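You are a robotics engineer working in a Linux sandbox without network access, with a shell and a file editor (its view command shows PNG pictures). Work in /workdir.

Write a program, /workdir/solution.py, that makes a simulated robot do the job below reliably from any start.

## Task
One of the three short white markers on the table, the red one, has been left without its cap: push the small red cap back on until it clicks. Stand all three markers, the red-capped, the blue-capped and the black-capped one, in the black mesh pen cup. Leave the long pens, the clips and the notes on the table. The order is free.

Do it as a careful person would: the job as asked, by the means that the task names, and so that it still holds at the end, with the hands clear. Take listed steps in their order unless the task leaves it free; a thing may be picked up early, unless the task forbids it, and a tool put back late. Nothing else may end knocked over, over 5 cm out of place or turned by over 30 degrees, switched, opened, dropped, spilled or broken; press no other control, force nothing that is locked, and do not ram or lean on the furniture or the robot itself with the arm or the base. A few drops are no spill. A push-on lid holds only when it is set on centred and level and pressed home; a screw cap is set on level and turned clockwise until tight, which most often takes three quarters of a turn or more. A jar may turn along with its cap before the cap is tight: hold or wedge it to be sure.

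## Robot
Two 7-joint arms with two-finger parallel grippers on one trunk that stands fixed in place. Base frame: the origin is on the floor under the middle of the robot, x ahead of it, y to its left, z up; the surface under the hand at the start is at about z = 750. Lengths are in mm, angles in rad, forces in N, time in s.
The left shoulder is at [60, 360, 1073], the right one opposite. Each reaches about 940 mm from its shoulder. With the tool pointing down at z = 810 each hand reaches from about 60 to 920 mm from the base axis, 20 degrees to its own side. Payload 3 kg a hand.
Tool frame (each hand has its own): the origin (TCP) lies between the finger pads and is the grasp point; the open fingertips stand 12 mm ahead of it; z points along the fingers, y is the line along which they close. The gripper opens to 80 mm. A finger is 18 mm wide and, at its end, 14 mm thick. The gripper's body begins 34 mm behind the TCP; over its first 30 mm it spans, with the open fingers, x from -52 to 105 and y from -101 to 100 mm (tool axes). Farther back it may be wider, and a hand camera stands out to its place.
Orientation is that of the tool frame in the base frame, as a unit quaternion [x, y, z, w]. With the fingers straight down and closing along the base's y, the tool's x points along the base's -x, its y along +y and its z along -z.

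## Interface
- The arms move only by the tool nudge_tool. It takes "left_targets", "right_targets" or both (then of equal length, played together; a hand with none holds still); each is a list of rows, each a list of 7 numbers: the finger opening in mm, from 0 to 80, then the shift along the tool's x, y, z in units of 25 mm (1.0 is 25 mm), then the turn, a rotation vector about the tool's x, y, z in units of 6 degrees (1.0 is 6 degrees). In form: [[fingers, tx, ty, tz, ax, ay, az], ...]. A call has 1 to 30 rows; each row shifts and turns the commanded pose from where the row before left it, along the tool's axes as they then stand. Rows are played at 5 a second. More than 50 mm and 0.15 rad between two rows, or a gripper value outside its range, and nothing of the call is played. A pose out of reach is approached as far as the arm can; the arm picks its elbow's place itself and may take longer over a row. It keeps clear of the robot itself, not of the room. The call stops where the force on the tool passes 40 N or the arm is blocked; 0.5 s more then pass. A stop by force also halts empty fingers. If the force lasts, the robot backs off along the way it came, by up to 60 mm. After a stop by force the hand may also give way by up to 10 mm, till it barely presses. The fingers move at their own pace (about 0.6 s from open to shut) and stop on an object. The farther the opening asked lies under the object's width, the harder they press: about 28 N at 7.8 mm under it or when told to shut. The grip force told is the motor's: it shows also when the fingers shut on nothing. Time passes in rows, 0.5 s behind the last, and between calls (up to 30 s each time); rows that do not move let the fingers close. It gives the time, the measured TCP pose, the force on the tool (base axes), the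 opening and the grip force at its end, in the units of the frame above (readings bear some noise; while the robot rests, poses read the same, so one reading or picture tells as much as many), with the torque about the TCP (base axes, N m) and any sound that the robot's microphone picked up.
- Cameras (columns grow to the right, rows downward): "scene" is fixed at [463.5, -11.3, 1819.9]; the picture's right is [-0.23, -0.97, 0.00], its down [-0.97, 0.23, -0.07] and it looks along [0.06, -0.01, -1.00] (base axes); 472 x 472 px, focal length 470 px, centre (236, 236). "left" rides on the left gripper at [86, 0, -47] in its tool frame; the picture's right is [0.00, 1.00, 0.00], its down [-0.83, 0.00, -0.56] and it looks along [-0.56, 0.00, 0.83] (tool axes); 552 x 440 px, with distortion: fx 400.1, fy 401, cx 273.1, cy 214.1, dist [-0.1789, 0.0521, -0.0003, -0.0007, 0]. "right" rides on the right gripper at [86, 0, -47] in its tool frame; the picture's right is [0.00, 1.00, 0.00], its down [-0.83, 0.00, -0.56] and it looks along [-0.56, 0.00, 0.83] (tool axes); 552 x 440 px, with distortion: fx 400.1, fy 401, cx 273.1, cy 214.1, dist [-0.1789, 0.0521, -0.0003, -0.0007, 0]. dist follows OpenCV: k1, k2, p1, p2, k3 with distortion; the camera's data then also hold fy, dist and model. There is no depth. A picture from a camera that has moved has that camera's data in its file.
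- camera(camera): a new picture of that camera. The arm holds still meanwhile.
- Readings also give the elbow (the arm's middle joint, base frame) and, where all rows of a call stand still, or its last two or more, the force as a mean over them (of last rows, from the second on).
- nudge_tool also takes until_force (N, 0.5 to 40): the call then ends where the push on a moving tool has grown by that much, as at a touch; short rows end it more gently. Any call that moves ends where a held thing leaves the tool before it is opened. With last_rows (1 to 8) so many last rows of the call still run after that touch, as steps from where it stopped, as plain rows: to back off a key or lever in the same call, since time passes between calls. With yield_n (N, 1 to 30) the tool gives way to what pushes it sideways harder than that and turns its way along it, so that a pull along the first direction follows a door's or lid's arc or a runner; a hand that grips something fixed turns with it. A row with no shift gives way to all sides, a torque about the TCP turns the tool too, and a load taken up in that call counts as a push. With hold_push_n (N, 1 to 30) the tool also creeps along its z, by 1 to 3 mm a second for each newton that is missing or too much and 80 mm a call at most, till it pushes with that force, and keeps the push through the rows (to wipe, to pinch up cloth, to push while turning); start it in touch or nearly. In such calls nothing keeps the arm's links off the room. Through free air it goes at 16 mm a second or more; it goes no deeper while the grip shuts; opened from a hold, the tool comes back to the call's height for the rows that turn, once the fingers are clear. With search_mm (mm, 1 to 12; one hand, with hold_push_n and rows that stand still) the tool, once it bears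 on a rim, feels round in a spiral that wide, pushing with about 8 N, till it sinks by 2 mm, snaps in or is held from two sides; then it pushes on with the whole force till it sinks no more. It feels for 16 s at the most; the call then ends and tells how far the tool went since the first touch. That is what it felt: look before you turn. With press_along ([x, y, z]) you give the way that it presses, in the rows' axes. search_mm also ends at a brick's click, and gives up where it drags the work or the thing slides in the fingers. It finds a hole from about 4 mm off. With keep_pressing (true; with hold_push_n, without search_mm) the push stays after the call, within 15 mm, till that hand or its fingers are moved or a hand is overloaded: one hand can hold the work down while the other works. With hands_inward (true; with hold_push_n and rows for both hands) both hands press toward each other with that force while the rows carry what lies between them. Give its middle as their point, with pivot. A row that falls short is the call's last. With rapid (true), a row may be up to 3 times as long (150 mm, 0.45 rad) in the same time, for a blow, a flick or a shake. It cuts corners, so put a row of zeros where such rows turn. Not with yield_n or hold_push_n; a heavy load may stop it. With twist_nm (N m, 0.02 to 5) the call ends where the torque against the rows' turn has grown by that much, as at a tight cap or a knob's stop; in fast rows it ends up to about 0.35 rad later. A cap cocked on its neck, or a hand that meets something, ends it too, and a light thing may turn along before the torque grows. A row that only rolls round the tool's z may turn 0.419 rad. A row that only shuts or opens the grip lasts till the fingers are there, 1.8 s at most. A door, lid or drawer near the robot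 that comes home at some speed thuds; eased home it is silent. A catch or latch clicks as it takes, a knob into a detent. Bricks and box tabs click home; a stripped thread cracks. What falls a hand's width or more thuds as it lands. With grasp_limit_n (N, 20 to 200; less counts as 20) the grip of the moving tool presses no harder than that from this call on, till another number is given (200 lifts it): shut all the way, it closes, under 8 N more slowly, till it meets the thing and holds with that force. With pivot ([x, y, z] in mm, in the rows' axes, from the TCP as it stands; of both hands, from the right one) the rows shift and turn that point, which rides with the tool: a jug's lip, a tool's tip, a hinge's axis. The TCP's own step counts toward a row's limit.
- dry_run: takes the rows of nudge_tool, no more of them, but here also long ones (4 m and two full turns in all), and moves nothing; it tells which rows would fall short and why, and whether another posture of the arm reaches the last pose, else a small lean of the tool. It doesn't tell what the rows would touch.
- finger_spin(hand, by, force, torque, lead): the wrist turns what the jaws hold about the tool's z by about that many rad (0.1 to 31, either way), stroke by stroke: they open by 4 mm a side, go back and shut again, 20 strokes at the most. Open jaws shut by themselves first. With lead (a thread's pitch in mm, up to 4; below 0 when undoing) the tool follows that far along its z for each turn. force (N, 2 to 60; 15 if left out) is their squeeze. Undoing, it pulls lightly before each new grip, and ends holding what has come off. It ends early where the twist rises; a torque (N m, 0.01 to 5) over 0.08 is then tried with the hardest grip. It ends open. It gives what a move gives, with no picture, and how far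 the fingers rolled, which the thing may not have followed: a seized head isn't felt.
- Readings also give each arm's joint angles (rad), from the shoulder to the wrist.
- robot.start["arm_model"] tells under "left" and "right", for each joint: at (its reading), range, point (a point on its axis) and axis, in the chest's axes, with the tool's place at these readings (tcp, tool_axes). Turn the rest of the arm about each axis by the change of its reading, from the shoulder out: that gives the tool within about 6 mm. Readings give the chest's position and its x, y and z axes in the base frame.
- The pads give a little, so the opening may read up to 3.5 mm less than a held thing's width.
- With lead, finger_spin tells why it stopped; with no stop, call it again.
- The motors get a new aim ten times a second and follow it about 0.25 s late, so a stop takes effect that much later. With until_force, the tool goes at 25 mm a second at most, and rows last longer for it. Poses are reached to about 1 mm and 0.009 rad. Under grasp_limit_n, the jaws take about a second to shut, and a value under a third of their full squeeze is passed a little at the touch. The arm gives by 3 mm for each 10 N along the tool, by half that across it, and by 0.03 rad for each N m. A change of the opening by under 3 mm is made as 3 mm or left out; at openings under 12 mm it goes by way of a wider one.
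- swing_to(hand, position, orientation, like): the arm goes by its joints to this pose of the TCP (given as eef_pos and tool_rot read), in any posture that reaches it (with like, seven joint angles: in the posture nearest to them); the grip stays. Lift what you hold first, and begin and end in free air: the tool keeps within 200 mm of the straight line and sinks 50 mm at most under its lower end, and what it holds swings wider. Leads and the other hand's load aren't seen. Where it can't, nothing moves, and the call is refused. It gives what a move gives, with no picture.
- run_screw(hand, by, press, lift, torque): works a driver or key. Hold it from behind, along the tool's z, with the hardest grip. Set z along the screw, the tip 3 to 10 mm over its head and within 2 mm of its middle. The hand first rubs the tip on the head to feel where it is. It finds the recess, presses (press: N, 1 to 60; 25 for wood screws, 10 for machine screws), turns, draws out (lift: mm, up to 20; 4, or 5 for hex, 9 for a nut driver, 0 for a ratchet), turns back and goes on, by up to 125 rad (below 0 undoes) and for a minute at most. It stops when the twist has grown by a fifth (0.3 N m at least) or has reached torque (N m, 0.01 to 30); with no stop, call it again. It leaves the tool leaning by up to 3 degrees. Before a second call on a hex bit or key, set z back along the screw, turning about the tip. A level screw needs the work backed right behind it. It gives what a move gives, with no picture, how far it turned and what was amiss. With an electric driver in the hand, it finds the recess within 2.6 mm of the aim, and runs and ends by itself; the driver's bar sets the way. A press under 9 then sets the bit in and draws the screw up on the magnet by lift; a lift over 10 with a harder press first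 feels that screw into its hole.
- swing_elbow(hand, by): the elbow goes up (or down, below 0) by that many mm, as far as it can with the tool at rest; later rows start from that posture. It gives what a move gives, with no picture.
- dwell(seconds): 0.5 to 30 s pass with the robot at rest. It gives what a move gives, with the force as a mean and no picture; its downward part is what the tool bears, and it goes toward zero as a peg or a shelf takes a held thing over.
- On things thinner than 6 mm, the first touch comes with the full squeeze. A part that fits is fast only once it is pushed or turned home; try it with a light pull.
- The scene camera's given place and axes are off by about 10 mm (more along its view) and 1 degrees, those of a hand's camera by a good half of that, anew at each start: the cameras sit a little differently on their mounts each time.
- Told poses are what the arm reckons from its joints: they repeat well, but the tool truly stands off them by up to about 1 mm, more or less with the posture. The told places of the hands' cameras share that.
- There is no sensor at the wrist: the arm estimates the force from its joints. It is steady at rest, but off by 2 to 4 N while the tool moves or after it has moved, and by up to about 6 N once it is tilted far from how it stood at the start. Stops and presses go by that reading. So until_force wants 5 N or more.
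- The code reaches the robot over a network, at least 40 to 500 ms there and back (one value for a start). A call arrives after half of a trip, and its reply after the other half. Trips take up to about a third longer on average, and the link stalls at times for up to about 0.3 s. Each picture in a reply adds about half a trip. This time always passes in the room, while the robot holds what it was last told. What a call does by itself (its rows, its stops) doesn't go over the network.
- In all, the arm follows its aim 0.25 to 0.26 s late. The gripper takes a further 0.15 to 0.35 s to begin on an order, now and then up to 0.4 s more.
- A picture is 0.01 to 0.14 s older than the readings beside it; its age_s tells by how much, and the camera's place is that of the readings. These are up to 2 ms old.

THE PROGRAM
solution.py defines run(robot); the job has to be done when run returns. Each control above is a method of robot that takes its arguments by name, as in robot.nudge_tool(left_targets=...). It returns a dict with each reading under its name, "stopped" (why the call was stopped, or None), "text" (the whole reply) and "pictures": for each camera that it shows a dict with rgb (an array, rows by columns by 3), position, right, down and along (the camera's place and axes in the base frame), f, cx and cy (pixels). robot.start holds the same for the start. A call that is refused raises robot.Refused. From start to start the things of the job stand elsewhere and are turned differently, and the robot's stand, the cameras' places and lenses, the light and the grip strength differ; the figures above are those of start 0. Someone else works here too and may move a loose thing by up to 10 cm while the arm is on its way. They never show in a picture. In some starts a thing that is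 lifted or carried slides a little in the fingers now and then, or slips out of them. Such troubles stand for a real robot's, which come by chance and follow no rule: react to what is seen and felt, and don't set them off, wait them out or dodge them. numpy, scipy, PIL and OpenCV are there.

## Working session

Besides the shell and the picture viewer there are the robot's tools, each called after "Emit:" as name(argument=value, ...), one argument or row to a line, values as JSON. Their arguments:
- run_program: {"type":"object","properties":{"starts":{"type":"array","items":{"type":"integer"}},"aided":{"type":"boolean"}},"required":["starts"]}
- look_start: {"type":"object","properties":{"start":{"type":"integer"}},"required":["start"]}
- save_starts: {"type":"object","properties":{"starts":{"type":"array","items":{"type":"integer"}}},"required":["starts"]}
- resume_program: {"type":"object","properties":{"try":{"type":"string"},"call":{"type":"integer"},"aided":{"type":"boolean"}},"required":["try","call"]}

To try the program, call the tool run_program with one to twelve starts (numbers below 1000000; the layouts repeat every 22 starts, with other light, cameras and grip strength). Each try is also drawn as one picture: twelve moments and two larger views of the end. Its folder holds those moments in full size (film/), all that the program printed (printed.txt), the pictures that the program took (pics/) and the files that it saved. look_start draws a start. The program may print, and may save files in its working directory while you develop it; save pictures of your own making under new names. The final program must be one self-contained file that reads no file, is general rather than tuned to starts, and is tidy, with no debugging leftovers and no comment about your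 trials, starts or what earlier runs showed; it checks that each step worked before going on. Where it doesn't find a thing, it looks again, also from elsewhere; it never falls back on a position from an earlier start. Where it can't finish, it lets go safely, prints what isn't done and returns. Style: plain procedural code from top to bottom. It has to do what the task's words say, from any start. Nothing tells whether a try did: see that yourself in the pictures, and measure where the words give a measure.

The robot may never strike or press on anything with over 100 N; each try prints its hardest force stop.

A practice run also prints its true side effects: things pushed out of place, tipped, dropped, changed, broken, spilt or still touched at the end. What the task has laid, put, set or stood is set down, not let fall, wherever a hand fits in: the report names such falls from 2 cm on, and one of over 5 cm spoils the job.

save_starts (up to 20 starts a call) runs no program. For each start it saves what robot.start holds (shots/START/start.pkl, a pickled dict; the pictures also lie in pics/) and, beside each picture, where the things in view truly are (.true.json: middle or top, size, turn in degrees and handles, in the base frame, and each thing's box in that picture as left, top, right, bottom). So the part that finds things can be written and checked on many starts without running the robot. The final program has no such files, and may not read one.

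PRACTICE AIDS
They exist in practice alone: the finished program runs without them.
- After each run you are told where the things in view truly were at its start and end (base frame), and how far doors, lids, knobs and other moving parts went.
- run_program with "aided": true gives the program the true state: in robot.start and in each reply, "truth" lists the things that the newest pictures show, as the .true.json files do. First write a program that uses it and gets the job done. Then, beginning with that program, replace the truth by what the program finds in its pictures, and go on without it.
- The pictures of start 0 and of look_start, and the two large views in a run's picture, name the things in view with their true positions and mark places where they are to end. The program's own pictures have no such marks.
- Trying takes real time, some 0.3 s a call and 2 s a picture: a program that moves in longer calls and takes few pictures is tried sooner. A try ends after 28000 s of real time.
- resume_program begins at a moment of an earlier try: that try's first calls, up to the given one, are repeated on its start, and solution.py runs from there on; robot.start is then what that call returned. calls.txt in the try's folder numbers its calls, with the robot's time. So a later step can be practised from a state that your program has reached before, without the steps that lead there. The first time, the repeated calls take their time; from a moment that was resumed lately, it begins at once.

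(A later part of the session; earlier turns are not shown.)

```bash
cd /workdir && cat p_flow.py
```

```text
# ---------------------------------------------------------------- searching

TABLE_MIDDLE = np.array([640.0, 0.0, TABLE])
LANES = [(-15.0, 0.0), (-8.0, 12.5), (-8.0, -12.5)]  # places for the fingers in the cup: outward, to the left
STANDING_LEAN, HOVER = 7.0, 130.0
SEARCH_PLACES = [np.array([x, y, TABLE]) for y in (-300.0, -100.0, 100.0, 300.0) for x in (420.0, 560.0, 700.0, 840.0)]


def other(hand):
    return HANDS[1 - HANDS.index(hand)]


def view_place(state, first_hand, place, turn=0.0):
    """Aims a hand's camera at a place on the table. Gives the hand that did, or None if it is out of reach."""
    for hand in (first_hand, other(first_hand)):
        for pitch in (0.0, -15.0, -28.0):
            axes = downward(heading(place - shoulder(hand)) - turn * SIDE[hand], pitch)
            offset, sight = axes @ state['mount'][hand][0], axes @ state['mount'][hand][1][:, 2]
            tcp = place + sight * (TRAVEL_HEIGHT + offset[2] - place[2]) / sight[2] - offset
            if stretch(hand, tcp, axes) < ARM_REACH - 25.0:
                park(state, other(hand))
                travel(state, hand, (tcp, axes))
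                return hand
    return None


def marker_near(camera, place, colour, half):
    """The marker of this colour around a place, with the point at which it is to be gripped."""
    markers = find_markers(camera, place, half, 1.0)
    DEBUG('markers', [(m['colour'], m['capped'], m['rear'].round(1), round(heading(m['direction']), 1), round(float(m['fit']), 2), m['whole']) for m in markers if m['fit'] > -0.2])
    markers = [marker for marker in markers if marker['colour'] == colour and marker['whole'] and marker['fit'] > 0.15]
    if not markers:
        return None
    marker = max(markers, key=lambda marker: marker['fit'])
    length = CAPPED_LENGTH if marker['capped'] else BARE_LENGTH
    return dict(marker, grip=marker['rear'] + 29.0 * marker['direction'], ahead=length - 29.0)


def search_marker(state, colour):
    seen = find_markers(state['scene'], TABLE_MIDDLE, 400.0, 2.0)
    DEBUG('scene markers', [(m['colour'], m['capped'], m['rear'].round(), round(heading(m['direction'])), round(float(m['fit']), 2)) for m in seen if m['fit'] > -0.1])
    seen = sorted((marker for marker in seen if marker['fit'] > 0.0),
                  key=lambda marker: (marker['colour'] != colour, -marker['fit']))
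    for place in [marker['rear'] + 48.0 * marker['direction'] for marker in seen[:5]] + SEARCH_PLACES:
        hand = view_place(state, 'right', place)
        marker = hand and marker_near(look(state, hand), place, colour, 170.0)
        if marker:
            return marker
    raise RuntimeError('the marker is nowhere to be seen')


def outline_near(camera, place, half):
    outlines = [cap_outline(camera, spot) for spot in red_spots(camera, place, half, 1.0)]
    return next((outline for outline in outlines if outline), None)


def cap_from(outlines, mouths):
    """The cap that has these outlines, with the point at which it is to be gripped."""
    cap = fit_cap(outlines, mouths) if all(outlines) else None
    DEBUG('cap', cap)
    if cap is None or cap['error'] > 1.2:
        return None
    direction, ahead = (-UP, 21.0) if cap['mouth'][2] else (cap['mouth'], 15.0)
    return dict(cap, direction=direction, grip=cap['middle'] + (CAP_LENGTH / 2 - ahead) * direction, ahead=ahead)


def search_cap(state):
    for place in red_spots(state['scene'], TABLE_MIDDLE, 400.0, 2.0) + SEARCH_PLACES:
        hand = view_place(state, 'left', place)
        first = hand and outline_near(look(state, hand), place, 170.0)
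        rough = first and cap_from([first], [-UP, UP, *COMPASS[::6]])
        hand = rough and view_place(state, 'left', rough['middle'], turn=70.0)
        second = hand and outline_near(look(state, hand), rough['middle'], 40.0)
        cap = cap_from([first, second], [-UP, UP, *COMPASS[::4]])
        if cap:
            return cap
    raise RuntimeError('the red cap is nowhere to be seen')


def pose_in_cup(cup, lane, slant):
    """The left hand's pose when the marker that hangs in it at this slant stands in the cup, leaning to the robot."""
    outward = level(heading(cup - shoulder('left')))
    for lean in np.arange(slant + STANDING_LEAN, 34.0, 2.0):
        height = CUP_FLOOR + HANGING_LENGTH * np.cos(np.radians(lean - slant))
        place = cup + np.c_[outward, np.cross(UP, outward), UP] @ [*lane, height]
        axes = downward(heading(-outward), lean)
        if stretch('left', place + HOVER * UP, axes) < ARM_REACH - 5.0:
            break
    return place, axes


def hover_over_cup(state, cup, lane=LANES[0], slant=0.0):
    """Centres the left hand over the cup near the given place. Gives its picture of it, or None if there is no cup."""
    for _ in range(3):
        place, axes = pose_in_cup(cup, lane, slant)
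        if stretch('left', place, axes) > ARM_REACH:
            return None
        travel(state, 'left', (place + HOVER * UP, axes), TRAVEL_HEIGHT + 80.0)
        camera = look(state, 'left')
        found, contrast = find_cup(camera, cup, 130.0)
        DEBUG('over cup', cup, found, round(float(contrast), 2))
        if contrast < 0.2:
            return None
        if contrast > 0.3 and np.linalg.norm(found - cup) < 35.0:
            state['cup'] = centre_cup(camera, found)
            DEBUG('rim', state['cup'])
            return camera
        cup = found
    return None


def search_cup(state):
    """Finds the cup and gives the colours that show in it."""
    for place in [find_cup(state['scene'], TABLE_MIDDLE, 400.0)[0]] + SEARCH_PLACES[:3:-1]:
        camera = hover_over_cup(state, place)
        if camera:
            return colours_in_cup(camera, state['cup'])
    raise RuntimeError('the cup is nowhere to be seen')


def survey(state):
    for hand in HANDS:
        park(state, hand)
    picture = take_picture(state, 'scene')
    state['scene'] = camera_from(picture, *told_camera(picture))
    return search_cup(state)


# ---------------------------------------------------------------- picking up and putting down

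HAND_BOXES = (((-52, 35), (-101, 101), (-64, -34)), ((-65, 35), (-101, 101), (-100, -64)),  # body
              ((35, 105), (-35, 35), (-70, -34)),  # camera
              ((-9, 9), (-35, 35), (-34, 12)),  # fingers
              ((-50, 50), (-50, 50), (-260, -100)))  # wrist
HAND_POINTS = np.vstack([np.stack(np.meshgrid(*(np.linspace(*span, 12) for span in box)), -1).reshape(-1, 3)
                         for box in HAND_BOXES])
WORKING_PITCH = 18.0


def cup_clearance(cup, place, axes):
    points = place + HAND_POINTS @ axes.T
    low = points[points[:, 2] < TABLE + CUP_HEIGHT + 20.0]
    return np.linalg.norm((low - cup)[:, :2], axis=1).min(initial=np.inf) - CUP_RADIUS


def carry(state, hand, goal):
    """Takes the held thing to the goal. The cap, which bounces far, goes slowly and low if the cup allows it."""
    start, hold = state['pose'][hand], state['held'][hand]
    beneath = (np.r_[goal[0][:2], start[0][2]], downward(lean_and_yaw(hand, *goal)[1]))
    clearance = min(cup_clearance(state['cup'], *pose) for pose in path_to(hand, start, beneath, 20.0))
    if hold['ahead'] < CAP_LENGTH and clearance > 8.0:
        move(state, hand, beneath, goal, step=20.0)
    else:
        travel(state, hand, goal, TRAVEL_HEIGHT + max(0.0, hold['ahead'] - 15.0) * hold['direction'][2] ** 4)
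    check_holds(state)


def plan_grasp(state, thing, hands, pitches=(WORKING_PITCH,), ends=(180.0,)):
    """The best grasp that is within reach and clear of the cup. By default the thing points to the camera's side."""
    standing, grasps = bool(thing['direction'][2]), []
    for hand in hands:
        easy = easy_yaw(hand, thing['grip'])
        if standing:
            choices = [(easy + turn, 0.0, 0.0) for turn in range(-150, 151, 15)]
        else:
            choices = [(heading(thing['direction']) + end + skew, pitch, abs(skew))
                       for end in ends for pitch in pitches for skew in range(-60, 61, 5)]
        for yaw, pitch, skew in choices:
            axes, twist = downward(yaw, pitch), abs(wrapped(yaw - easy))
            place = thing['grip'] - (0.0 if standing else 9.0) * axes[:, 2]
            reach, clearance = stretch(hand, place, axes), cup_clearance(state['cup'], place, axes)
            blocked = any(np.linalg.norm(place - old['place']) < 25.0 and np.trace(axes.T @ old['axes']) > 2.85
                          for old in state['blocked'])
            if twist < WRIST_RANGE and reach < ARM_REACH and clearance > 8.0 and not blocked:
                cost = skew + 0.3 * abs(pitch) + 0.02 * twist + 0.5 * max(0.0, reach - 690.0) + 2.0 * max(0.0, 25.0 - clearance)
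                opening = 16.0 + (10.0 + 18.0 * np.sin(np.radians(skew))) / np.cos(np.radians(skew))
                grasps.append({'cost': cost, 'hand': hand, 'place': place, 'axes': axes, 'pitch': pitch, 'opening': opening})
    return min(grasps, key=lambda grasp: grasp['cost'], default=None)


def close_on(state, thing, grasp):
    """Comes down on a thing, grips it, notes how it lies in the hand and lifts it."""
    hand, standing = grasp['hand'], bool(thing['direction'][2])
    state['opening'][hand] = grasp['opening']
    move(state, hand, (np.r_[grasp['place'][:2], state['pose'][hand][0][2]], grasp['axes']))
    touched = feel(state, hand, grasp['place'] + (0.0 if standing else 5.0) * UP - state['pose'][hand][0], 5.0, 8.0)
    if not (standing or touched):
        require(feel(state, hand, -14.0 * UP, 1.5, 5.0), 'the fingers found no table')
    if state['pose'][hand][0][2] > grasp['place'][2] + 5.0:
        state['blocked'].append(grasp)
        raise RuntimeError('the hand met something on the way down')
    set_fingers(state, hand, 0.0)
    require(grips(state, hand), 'the grasp missed')
    place, axes = state['pose'][hand]
    across = axes[:, 1]
    direction = unit(thing['direction'] - (thing['direction'] @ across) * across)
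    grip = (axes.T @ (thing['grip'] - place)) * [1.0, 0.0, 1.0]
    # The pitch is that for setting the thing down again; a standing cap then comes to lie.
    state['held'][hand] = {'grip': grip, 'direction': axes.T @ direction, 'ahead': thing['ahead'],
                           'pitch': 35.0 if standing else grasp['pitch']}
    DEBUG('held', state['held'][hand])
    shift(state, hand, 32.0 * UP, step=10.0)
    check_holds(state)


def pick_up_marker(state, marker):
    grasp = plan_grasp(state, marker, ['right'])
    park(state, 'left')
    travel(state, 'right', (np.r_[grasp['place'][:2], TRAVEL_HEIGHT], grasp['axes']))
    marker = marker_near(look(state, 'right'), marker['grip'] + 20.0 * marker['direction'], marker['colour'], 120.0)
    grasp = marker and plan_grasp(state, marker, ['right'])
    require(grasp, 'the marker is no longer where it was')
    close_on(state, marker, grasp)


def pick_up_cap(state, cap):
    state['opening']['left'] = 34.0
    grasp = plan_grasp(state, cap, ['left'])
    for height, tolerance in ((TRAVEL_HEIGHT, 15.0), (TABLE + 60.0, 6.0)):
        travel(state, 'left', (np.r_[grasp['place'][:2], height], grasp['axes']))
        seen = cap_from([outline_near(look(state, 'left', beyond_fingers=False), cap['middle'], 40.0)], [cap['mouth']])
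        require(seen and np.linalg.norm(seen['middle'] - cap['middle']) < tolerance, 'the cap is no longer where it was')
        cap, grasp = seen, plan_grasp(state, seen, ['left'])
        require(grasp, 'the cap is out of reach')
    close_on(state, cap, grasp)


def clear_spot(state, hand):
    """A bare patch of the table on this hand's side."""
    wanted = np.array([490.0, 160.0 * SIDE[hand], TABLE])
    colours, _, points = top_view(state['scene'], wanted, 240.0, 4.0)
    shade = cv2.GaussianBlur(np.log(colours + 10.0), (0, 0), 1.0)
    edges = cv2.morphologyEx(shade, cv2.MORPH_GRADIENT, np.ones((5, 5), np.uint8)).max(-1)
    clutter = cv2.blur(np.maximum(edges - 0.25, 0.0), (41, 41))
    near_cup = np.maximum(210.0 - np.linalg.norm(points - state['cup'], axis=-1), 0.0)
    cost = 3000.0 * clutter + 10.0 * near_cup + np.linalg.norm(points - wanted, axis=-1)
    cost[(np.abs(points - wanted) > 120.0).any(-1)] = np.inf
    return points[np.unravel_index(np.argmin(cost), cost.shape)]


def put_down(state, hand):
    """Sets what the hand holds down on a bare patch of the table."""
    hold, spot = state['held'][hand], clear_spot(state, hand)
    axes = downward(heading(spot - shoulder(hand)) + 110.0 * SIDE[hand] * (hold['pitch'] > 45.0), hold['pitch'])
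    end = axes @ (hold['grip'] + hold['ahead'] * hold['direction'])
    place = spot - np.r_[end[:2] / 3.0, 0.0] + (max(FINGERTIP, -end[2]) + 16.0) * UP
    carry(state, hand, (place, axes))
    feel(state, hand, -26.0 * UP, 1.5, 5.0)
    del state['held'][hand]
    set_fingers(state, hand, 26.0)
    park(state, hand)


def relocate(state, thing):
    """Takes a thing that lies awkwardly in any way that works, and lays it on a bare patch."""
    for along in (0.0, 20.0, -17.0, 42.0, 56.0) if thing['ahead'] > CAP_LENGTH else (0.0,):
        part = dict(thing, grip=thing['grip'] + along * thing['direction'], ahead=thing['ahead'] - along)
        grasp = plan_grasp(state, part, HANDS, pitches=(-20.0, 0.0, 15.0, 30.0), ends=(0.0, 180.0))
        if grasp:
            break
    require(grasp, 'no hand can get at it')
    park(state, other(grasp['hand']))
    travel(state, grasp['hand'], (np.r_[grasp['place'][:2], TRAVEL_HEIGHT], grasp['axes']))
    close_on(state, part, grasp)
    put_down(state, grasp['hand'])


# ---------------------------------------------------------------- work between the two hands

MEETING_PLACE, CLOSEST_GRIPS = np.array([470.0, 70.0, 0.0]), 60.0
# How the marker points (heading, rise), how the right hand is rolled about it and the left one against the right.
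END_ON = {'heading': 105.0, 'rise': 35.0, 'roll': 0.0, 'twist': 90.0}
CROSSWISE = {'heading': -25.0, 'rise': 33.0, 'roll': 24.0, 'twist': 70.0}
ASIDE = np.array([0.0, 1.0, 0.0])


def carrying(hold, point, way, across):
    """The pose that has the held thing's grip at a point and its end pointing this way, the fingers closing across."""
    fingers = np.array([0.0, 1.0, 0.0])
    axes = (np.c_[way, across, np.cross(way, across)]
            @ np.c_[hold['direction'], fingers, np.cross(hold['direction'], fingers)].T)
    return point - axes @ hold['grip'], axes


def held_end(state, hand):
    """Where the held thing's end should be, and the way it points."""
    (place, axes), hold = state['pose'][hand], state['held'][hand]
    return place + axes @ (hold['grip'] + hold['ahead'] * hold['direction']), axes @ hold['direction']


def meeting_poses(state, stance, left_hold):
    """The marker's direction and both hands' poses at their closest: as low as the table allows, clear of the cup."""
    sideways = level(stance['heading'] - 90.0)
    way = turned(sideways, stance['rise']) @ level(stance['heading'])
    across = turned(way, stance['roll']) @ sideways
    poses = [carrying(left_hold, np.zeros(3), -way, turned(way, stance['twist']) @ across),
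             carrying(state['held']['right'], -CLOSEST_GRIPS * way, way, across)]
    lowest = min((place + HAND_POINTS @ axes.T)[:, 2].min() for place, axes in poses)
    from_cup = level(heading(MEETING_PLACE - state['cup']))
    for away in np.arange(0.0, 130.0, 10.0):
        point = MEETING_PLACE + away * from_cup + (TABLE + 15.0 - lowest) * UP
        if min(cup_clearance(state['cup'], point + place + back * way, axes)
               for (place, axes), back in zip(poses, (45.0, 0.0))) > 25.0:
            break
    return way, *((point + place, axes) for place, axes in poses)


def wait_aside(state, stance, y):
    carry(state, 'right', (np.array([470.0, y, TRAVEL_HEIGHT]), downward(stance['heading'] + 180.0, WORKING_PITCH)))


def meet(state, stance, left_hold, distance):
    """Holds the marker out and brings the left hand in line with it, its grip this far from the marker's end."""
    way, left, right = meeting_poses(state, stance, left_hold)
    ready = (left[0] + (state['held']['right']['ahead'] + distance - CLOSEST_GRIPS + 15.0) * way, left[1])
    if 'left' in state['held']:
        carry(state, 'left', ready)
    if not is_at(state, 'right', right):
        if 'left' not in state['held']:
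            park(state, 'left')
        wait_aside(state, stance, -200.0)
        move(state, 'right', (state['pose']['right'][0], right[1]), (right[0] - 110.0 * ASIDE + 35.0 * UP, right[1]), right)
    travel(state, 'left', ready)
    require(not feel(state, 'left', -15.0 * way, 5.0, 8.0), 'the hands touched too early')


def line_up_cap(state, gap):
    """Brings the cap's mouth right before the tip. Each camera tells the offset along its own fingers' line."""
    for _ in range(6):
        camera = look(state, 'right', beyond_fingers=False)
        (tip, way), across = held_end(state, 'right'), state['pose']['right'][1][:, 1]
        seen_tip, mouth = tip_and_mouth(camera, tip, way, across)
        require(seen_tip is not None, 'the tip is not in sight')
        if mouth is None:
            feel(state, 'left', -4.0 * way, 2.0, 8.0)
            continue
        errors = np.r_[seen_tip - mouth + [gap, 0.0], 0.0]
        camera = look(state, 'left', beyond_fingers=False)
        place, fingers = state['pose']['left'][0], state['pose']['left'][1][:, 1]
        seen_tip = tip_and_mouth(camera, tip, way, fingers)[0]
        if seen_tip is not None:
            require(abs(seen_tip[1]) < 7.0, 'the marker has turned in the fingers')
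            errors[2] = (tip + seen_tip[0] * way - place) @ fingers + seen_tip[1]
        DEBUG('line up', errors, seen_tip, mouth)
        if seen_tip is not None and np.abs(errors[1:]).max() < 0.8:
            return gap - errors[0]
        shift(state, 'left', np.linalg.solve([way, across, fingers], errors), step=3.0)
        check_holds(state)
    raise RuntimeError('the cap could not be lined up')


def push_cap_on(state, stance):
    meet(state, stance, state['held']['left'], state['held']['left']['ahead'] + 10.0)
    for _ in range(3):
        gap = line_up_cap(state, 9.0)
        start, way = state['pose']['left'], held_end(state, 'right')[1]
        state['heard'] = ''
        feel(state, 'left', -(gap + 13.0) * way, 2.0, 8.0)
        entered = (start[0] - state['pose']['left'][0]) @ way > gap + 9.0
        for _ in range(12 * entered):
            if 'snap' in state['heard'] or state['reading']['left_contact_force'] @ way > 32.0:
                break
            shift(state, 'left', -2.0 * way, step=1.0)
            check_holds(state)
        if 'snap' in state['heard']:
            del state['held']['left']
            state['held']['right']['ahead'] += CAPPED_LENGTH - BARE_LENGTH
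            set_fingers(state, 'left', 44.0)
            shift(state, 'left', -55.0 * state['pose']['left'][1][:, 2], step=15.0)
            return
        move(state, 'left', start, step=5.0)
    raise RuntimeError('the cap did not click')


def hand_over(state):
    """Passes the capped marker to the left hand, which takes it by the cap from above."""
    lean = np.degrees(np.arccos(-pose_in_cup(state['cup'], LANES[1], 0.0)[1][2, 2]))
    slant = min(lean - STANDING_LEAN, 16.0)
    hold = {'grip': np.zeros(3), 'direction': turned([0, 1, 0], -slant)[:, 2], 'ahead': HANGING_LENGTH,
            'pitch': 60.0, 'slant': slant}
    state['opening']['left'] = 44.0
    meet(state, END_ON, hold, 24.0)
    camera = look(state, 'right')
    (top, way), across = held_end(state, 'right'), state['pose']['right'][1][:, 1]
    slide = barrel_end(camera, top - CAP_LENGTH * way, way, across)
    DEBUG('slide', slide)
    require(slide is not None and -7.0 < slide < 10.0, 'the marker has slid in the fingers')
    place = top + (slide - CAPPED_LENGTH + HANGING_LENGTH) * way
    require(not feel(state, 'left', place - state['pose']['left'][0], 5.0, 8.0), 'the hands touched too early')
    set_fingers(state, 'left', 0.0)
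    require(grips(state, 'left'), 'the left hand missed the marker')
    state['held'] = {'left': hold}
    set_fingers(state, 'right', 30.0)
    place, axes = state['pose']['right']
    move(state, 'right', (place - 50.0 * axes[:, 2], axes), (place - 170.0 * ASIDE + 80.0 * UP, axes), step=25.0)
    park(state, 'right')
    check_holds(state)


def stand_in_cup(state, count):
    """Lowers the marker into the cup beside those already there, until it stands on the bottom, and lets go."""
    slant = state['held']['left']['slant']
    for attempt, tolerance in enumerate((7.0, 7.0, 12.0, 18.0)):
        lane = LANES[(count + attempt) % len(LANES)]
        require(hover_over_cup(state, state['cup'], lane, slant), 'the cup is no longer where it was')
        check_holds(state)
        place, axes = pose_in_cup(state['cup'], lane, slant)
        move(state, 'left', (place + (HOVER - 10.0) * UP, axes))
        touched = (feel(state, 'left', place + 12.0 * UP - state['pose']['left'][0], 5.0, 8.0)
                   or feel(state, 'left', -26.0 * UP, 1.5, 5.0))
        inside = cup_is_at(look(state, 'left'), state['cup'])
        DEBUG('cup touch', touched, state['pose']['left'][0] - place, inside)
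        if touched and inside and state['pose']['left'][0][2] - place[2] < tolerance:
            del state['held']['left']
            set_fingers(state, 'left', 14.5)
            shift(state, 'left', 45.0 * UP, step=10.0)
            return
        move(state, 'left', (place + HOVER * UP, axes), step=15.0)
    raise RuntimeError('the marker did not reach the bottom of the cup')


# ---------------------------------------------------------------- the job

ATTEMPTS = 12


def bring_to_cup(state, colour, count):
    marker = search_marker(state, colour)
    if not plan_grasp(state, marker, ['right']):
        return relocate(state, marker)
    cap = None if marker['capped'] else search_cap(state)
    if cap and (cap['mouth'][2] > 0.0 or not plan_grasp(state, cap, ['left'])):
        return relocate(state, cap)
    pick_up_marker(state, marker)
    if cap:
        stance = END_ON if cap['mouth'][2] else CROSSWISE
        wait_aside(state, stance, min(-330.0, cap['middle'][1] - 280.0))
        pick_up_cap(state, cap)
        push_cap_on(state, stance)
    hand_over(state)
    stand_in_cup(state, count)


def clear_hands(state):
    """Draws the hands apart, sets down whatever they still hold and parks them."""
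    for hand in HANDS:
        set_fingers(state, hand, state['opening'][hand])
        if not (hand in state['held'] and grips(state, hand)):
            state['held'].pop(hand, None)
            set_fingers(state, hand, max(state['opening'][hand], 26.0))
    apart = state['pose']['left'][0] - state['pose']['right'][0]
    if np.linalg.norm(apart) < 260.0:
        shift(state, 'left', 50.0 * unit(apart) + 10.0 * UP, step=20.0)
        shift(state, 'right', 80.0 * UP - 220.0 * ASIDE, step=20.0)
    for hand in sorted(HANDS, key=lambda hand: hand in state['held']):
        if hand in state['held']:
            put_down(state, hand)
        park(state, hand)


def recover(state):
    for _ in range(4):
        try:
            return clear_hands(state)
        except (RuntimeError, state['robot'].Refused) as problem:
            print('While clearing the hands:', problem)


def run(robot):
    start = robot.start
    mounts = {hand: told_mount(start, hand) for hand in HANDS}
    state = {'robot': robot, 'reading': start, 'pose': {hand: told_pose(start, hand) for hand in HANDS},
             'opening': {hand: 80.0 for hand in HANDS}, 'told mount': mounts, 'mount': dict(mounts),
             'held': {}, 'blocked': [], 'heard': ''}
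    for hand in HANDS:
        calibrate(state, hand)

    attempts, done = {'black': 0, 'blue': 0, 'red': 0}, set()
    for _ in range(3 * ATTEMPTS + 1):
        try:
            showing = survey(state)
            done |= showing - {'white'} or ({'black'} if showing else set())
            waiting = [colour for colour in attempts if colour not in done and attempts[colour] < ATTEMPTS]
            if not waiting:
                break
            attempts[waiting[0]] += 1
            DEBUG('=== attempt', waiting[0], attempts, done)
            bring_to_cup(state, waiting[0], len(done))
        except (RuntimeError, robot.Refused) as problem:
            print('Starting over:', problem)
            DEBUG('!!! setback', problem)
            recover(state)
    recover(state)
    missing = [colour for colour in attempts if colour not in done]
    print(f'Not done: the {" and the ".join(missing)} marker is not in the cup.' if missing else 'All three markers are in the cup.')
```

```bash
cd /workdir && cat p_debug.py p_fault.py lg.sh sm.sh; ls; ls tmp | head -80
```

```text
# ---- development harness
import pickle, sys
np.set_printoptions(precision=1, suppress=True, linewidth=250)
LOG = open('log.txt', 'w'); SHOTS = []; TRUE = {}
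def DEBUG(*a): print('   ', *a, file=LOG, flush=True)
def _where():
    f = sys._getframe(2); names = []
    while f and f.f_code.co_name != 'run':
        if f.f_code.co_name not in ('play', '_play', 'move', 'shift', 'look', 'take_picture', 'travel', 'bring_to_cup'): names.append(f.f_code.co_name)
        f = f.f_back
    return '<'.join(names[:2])
def _truth(r):
    t = r.get('truth')
    if t:
        TRUE['now'] = [(x['name'], x['centre'], x.get('yaw'), x.get('tilt')) for x in t if 'marker' in x['name'] or x['name'] == 'pen cup']
def DEBUG_MOVE(state, h, goal):
    r = state['reading']; _truth(r); p, R = told_pose(r, h); c, Rc = goal
    print(f"{r['time']:.1f}", _where(), h[0], p, 'e', p - c, round(float(np.degrees(Rot.from_matrix(Rc.T @ R).magnitude())), 1), 'F', r[h + '_contact_force'], 'w', [(r[k + '_grip_width'], r[k + '_finger_force']) for k in HANDS], 'q7', r[h + '_joint angles'][6], r.get('heard') or '', (r['stopped'] or '')[:75], file=LOG, flush=True)
def DEBUG_SHOT(state, name, r):
    _truth(r)
    p = dict(r['pictures'][name]); p['rgb'] = cv2.imencode('.png', p['rgb'])[1]
    SHOTS.append(dict(tag=_where(), cam=name, pic=p, told=dict(state['pose']), mount=dict(state['mount']), told_mount=state['told mount'], held=pickle.loads(pickle.dumps(state['held'])), cup=state.get('cup'), true=TRUE.get('now')))
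    print('  shot', len(SHOTS) - 1, name, SHOTS[-1]['tag'], [(n.replace(' marker', '').replace('marker ', ''), [round(v) for v in c], y, t) for n, c, y, t in TRUE.get('now', [])], file=LOG, flush=True)
_run = run
def run(robot):
    try: _run(robot)
    finally: pickle.dump(SHOTS, open('shots.pkl', 'wb'))

# ---- practice only: let go of a thing on purpose, to exercise the recovery
FAULTS = {723: ('left', 'travel<hover_over_cup<stand_in_cup', 1, 0.9)}
_play = play; _count = [0]
def play(state, hand, goals, step=40.0, **options):
    cup = [t for t in TRUE.get('now', []) if t[0] == 'pen cup']
    if cup and 'fault' not in TRUE: TRUE['fault'] = next((v for k, v in FAULTS.items() if abs(k - cup[0][1][0]) < 3), None)
    f = sys._getframe(1); names = []
    while f: names.append(f.f_code.co_name); f = f.f_back
    fault = TRUE.get('fault')
    if fault and hand == fault[0] and fault[1] in '<'.join(names[:5]) and hand in state['held']:
        _count[0] += 1
        if _count[0] == fault[2]:
            poses = [p for a, b in zip([state['pose'][hand], *goals], goals) for p in path_to(hand, a, b, step)]
            _play(state, hand, poses[:max(1, int(len(poses) * fault[3]))], 48.0)
            DEBUG('### injected drop', fault)
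            for o in (22.0, 0.0):
                state['opening'][hand] = o; _play(state, hand, [state['pose'][hand]])
            return 'the held thing left the tool (injected)'
    return _play(state, hand, goals, step, **options)
#!/bin/bash
sed -e "s/np.float64//g; s/array//g" /workdir/runs/$1/log.txt
#!/bin/bash
# summary of runs with this prefix
for d in /workdir/runs/$1*; do r=$(basename $d); echo "== $r"
/workdir/lg.sh $r | grep "!!!\|left the tool\|thud\|pop" | cut -c1-200
/workdir/lg.sh $r | grep -o "slide .*\|cup touch.*\|line up \[[^]]*\]" | paste -s | cut -c1-400
/workdir/lg.sh $r | grep "snap" | grep -o "F \[[^]]*\]"
/workdir/lg.sh $r | grep "^  shot" | tail -1 | grep -o "('\(red\|blue\|black\|pen cup\)[^)]*)" | paste -s
done
__pycache__
aided1.py
build.sh
dev.py
explore1.py
explore2.py
explore3.py
explore4.py
kin.py
lg.sh
lib_motion.py
mont.py
p_camera.py
p_cap.py
p_debug.py
p_fault.py
p_flow.py
p_marker.py
p_motion.py
pics
runs
shots
sm.sh
solution.py
start0
tmp
a.png
b.png
cal.py
common.py
drops.py
m.png
m0.png
m1.png
m1.py
m12.png
m18.png
m2.py
m6.png
ma.png
noise.py
p_flow_v1.py
p_marker_old.py
pc.py
srch.py
t_cal.py
t_cal2.py
t_cap.py
t_cup.py
t_cup2.py
t_cup3.py
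t_fit.py
t_fit2.py
t_fit3.py
t_fit4.py
t_hand.py
t_ik.py
t_ik2.py
t_ik3.py
t_ik4.py
t_ik5.py
t_ik6.py
t_in.py
t_marker.py
t_marker2.py
t_meet.py
t_meet2.py
t_moved.py
t_prof.py
t_red.py
t_scene.py
t_strip.py
t_strip2.py
t_up.py
top.py
```

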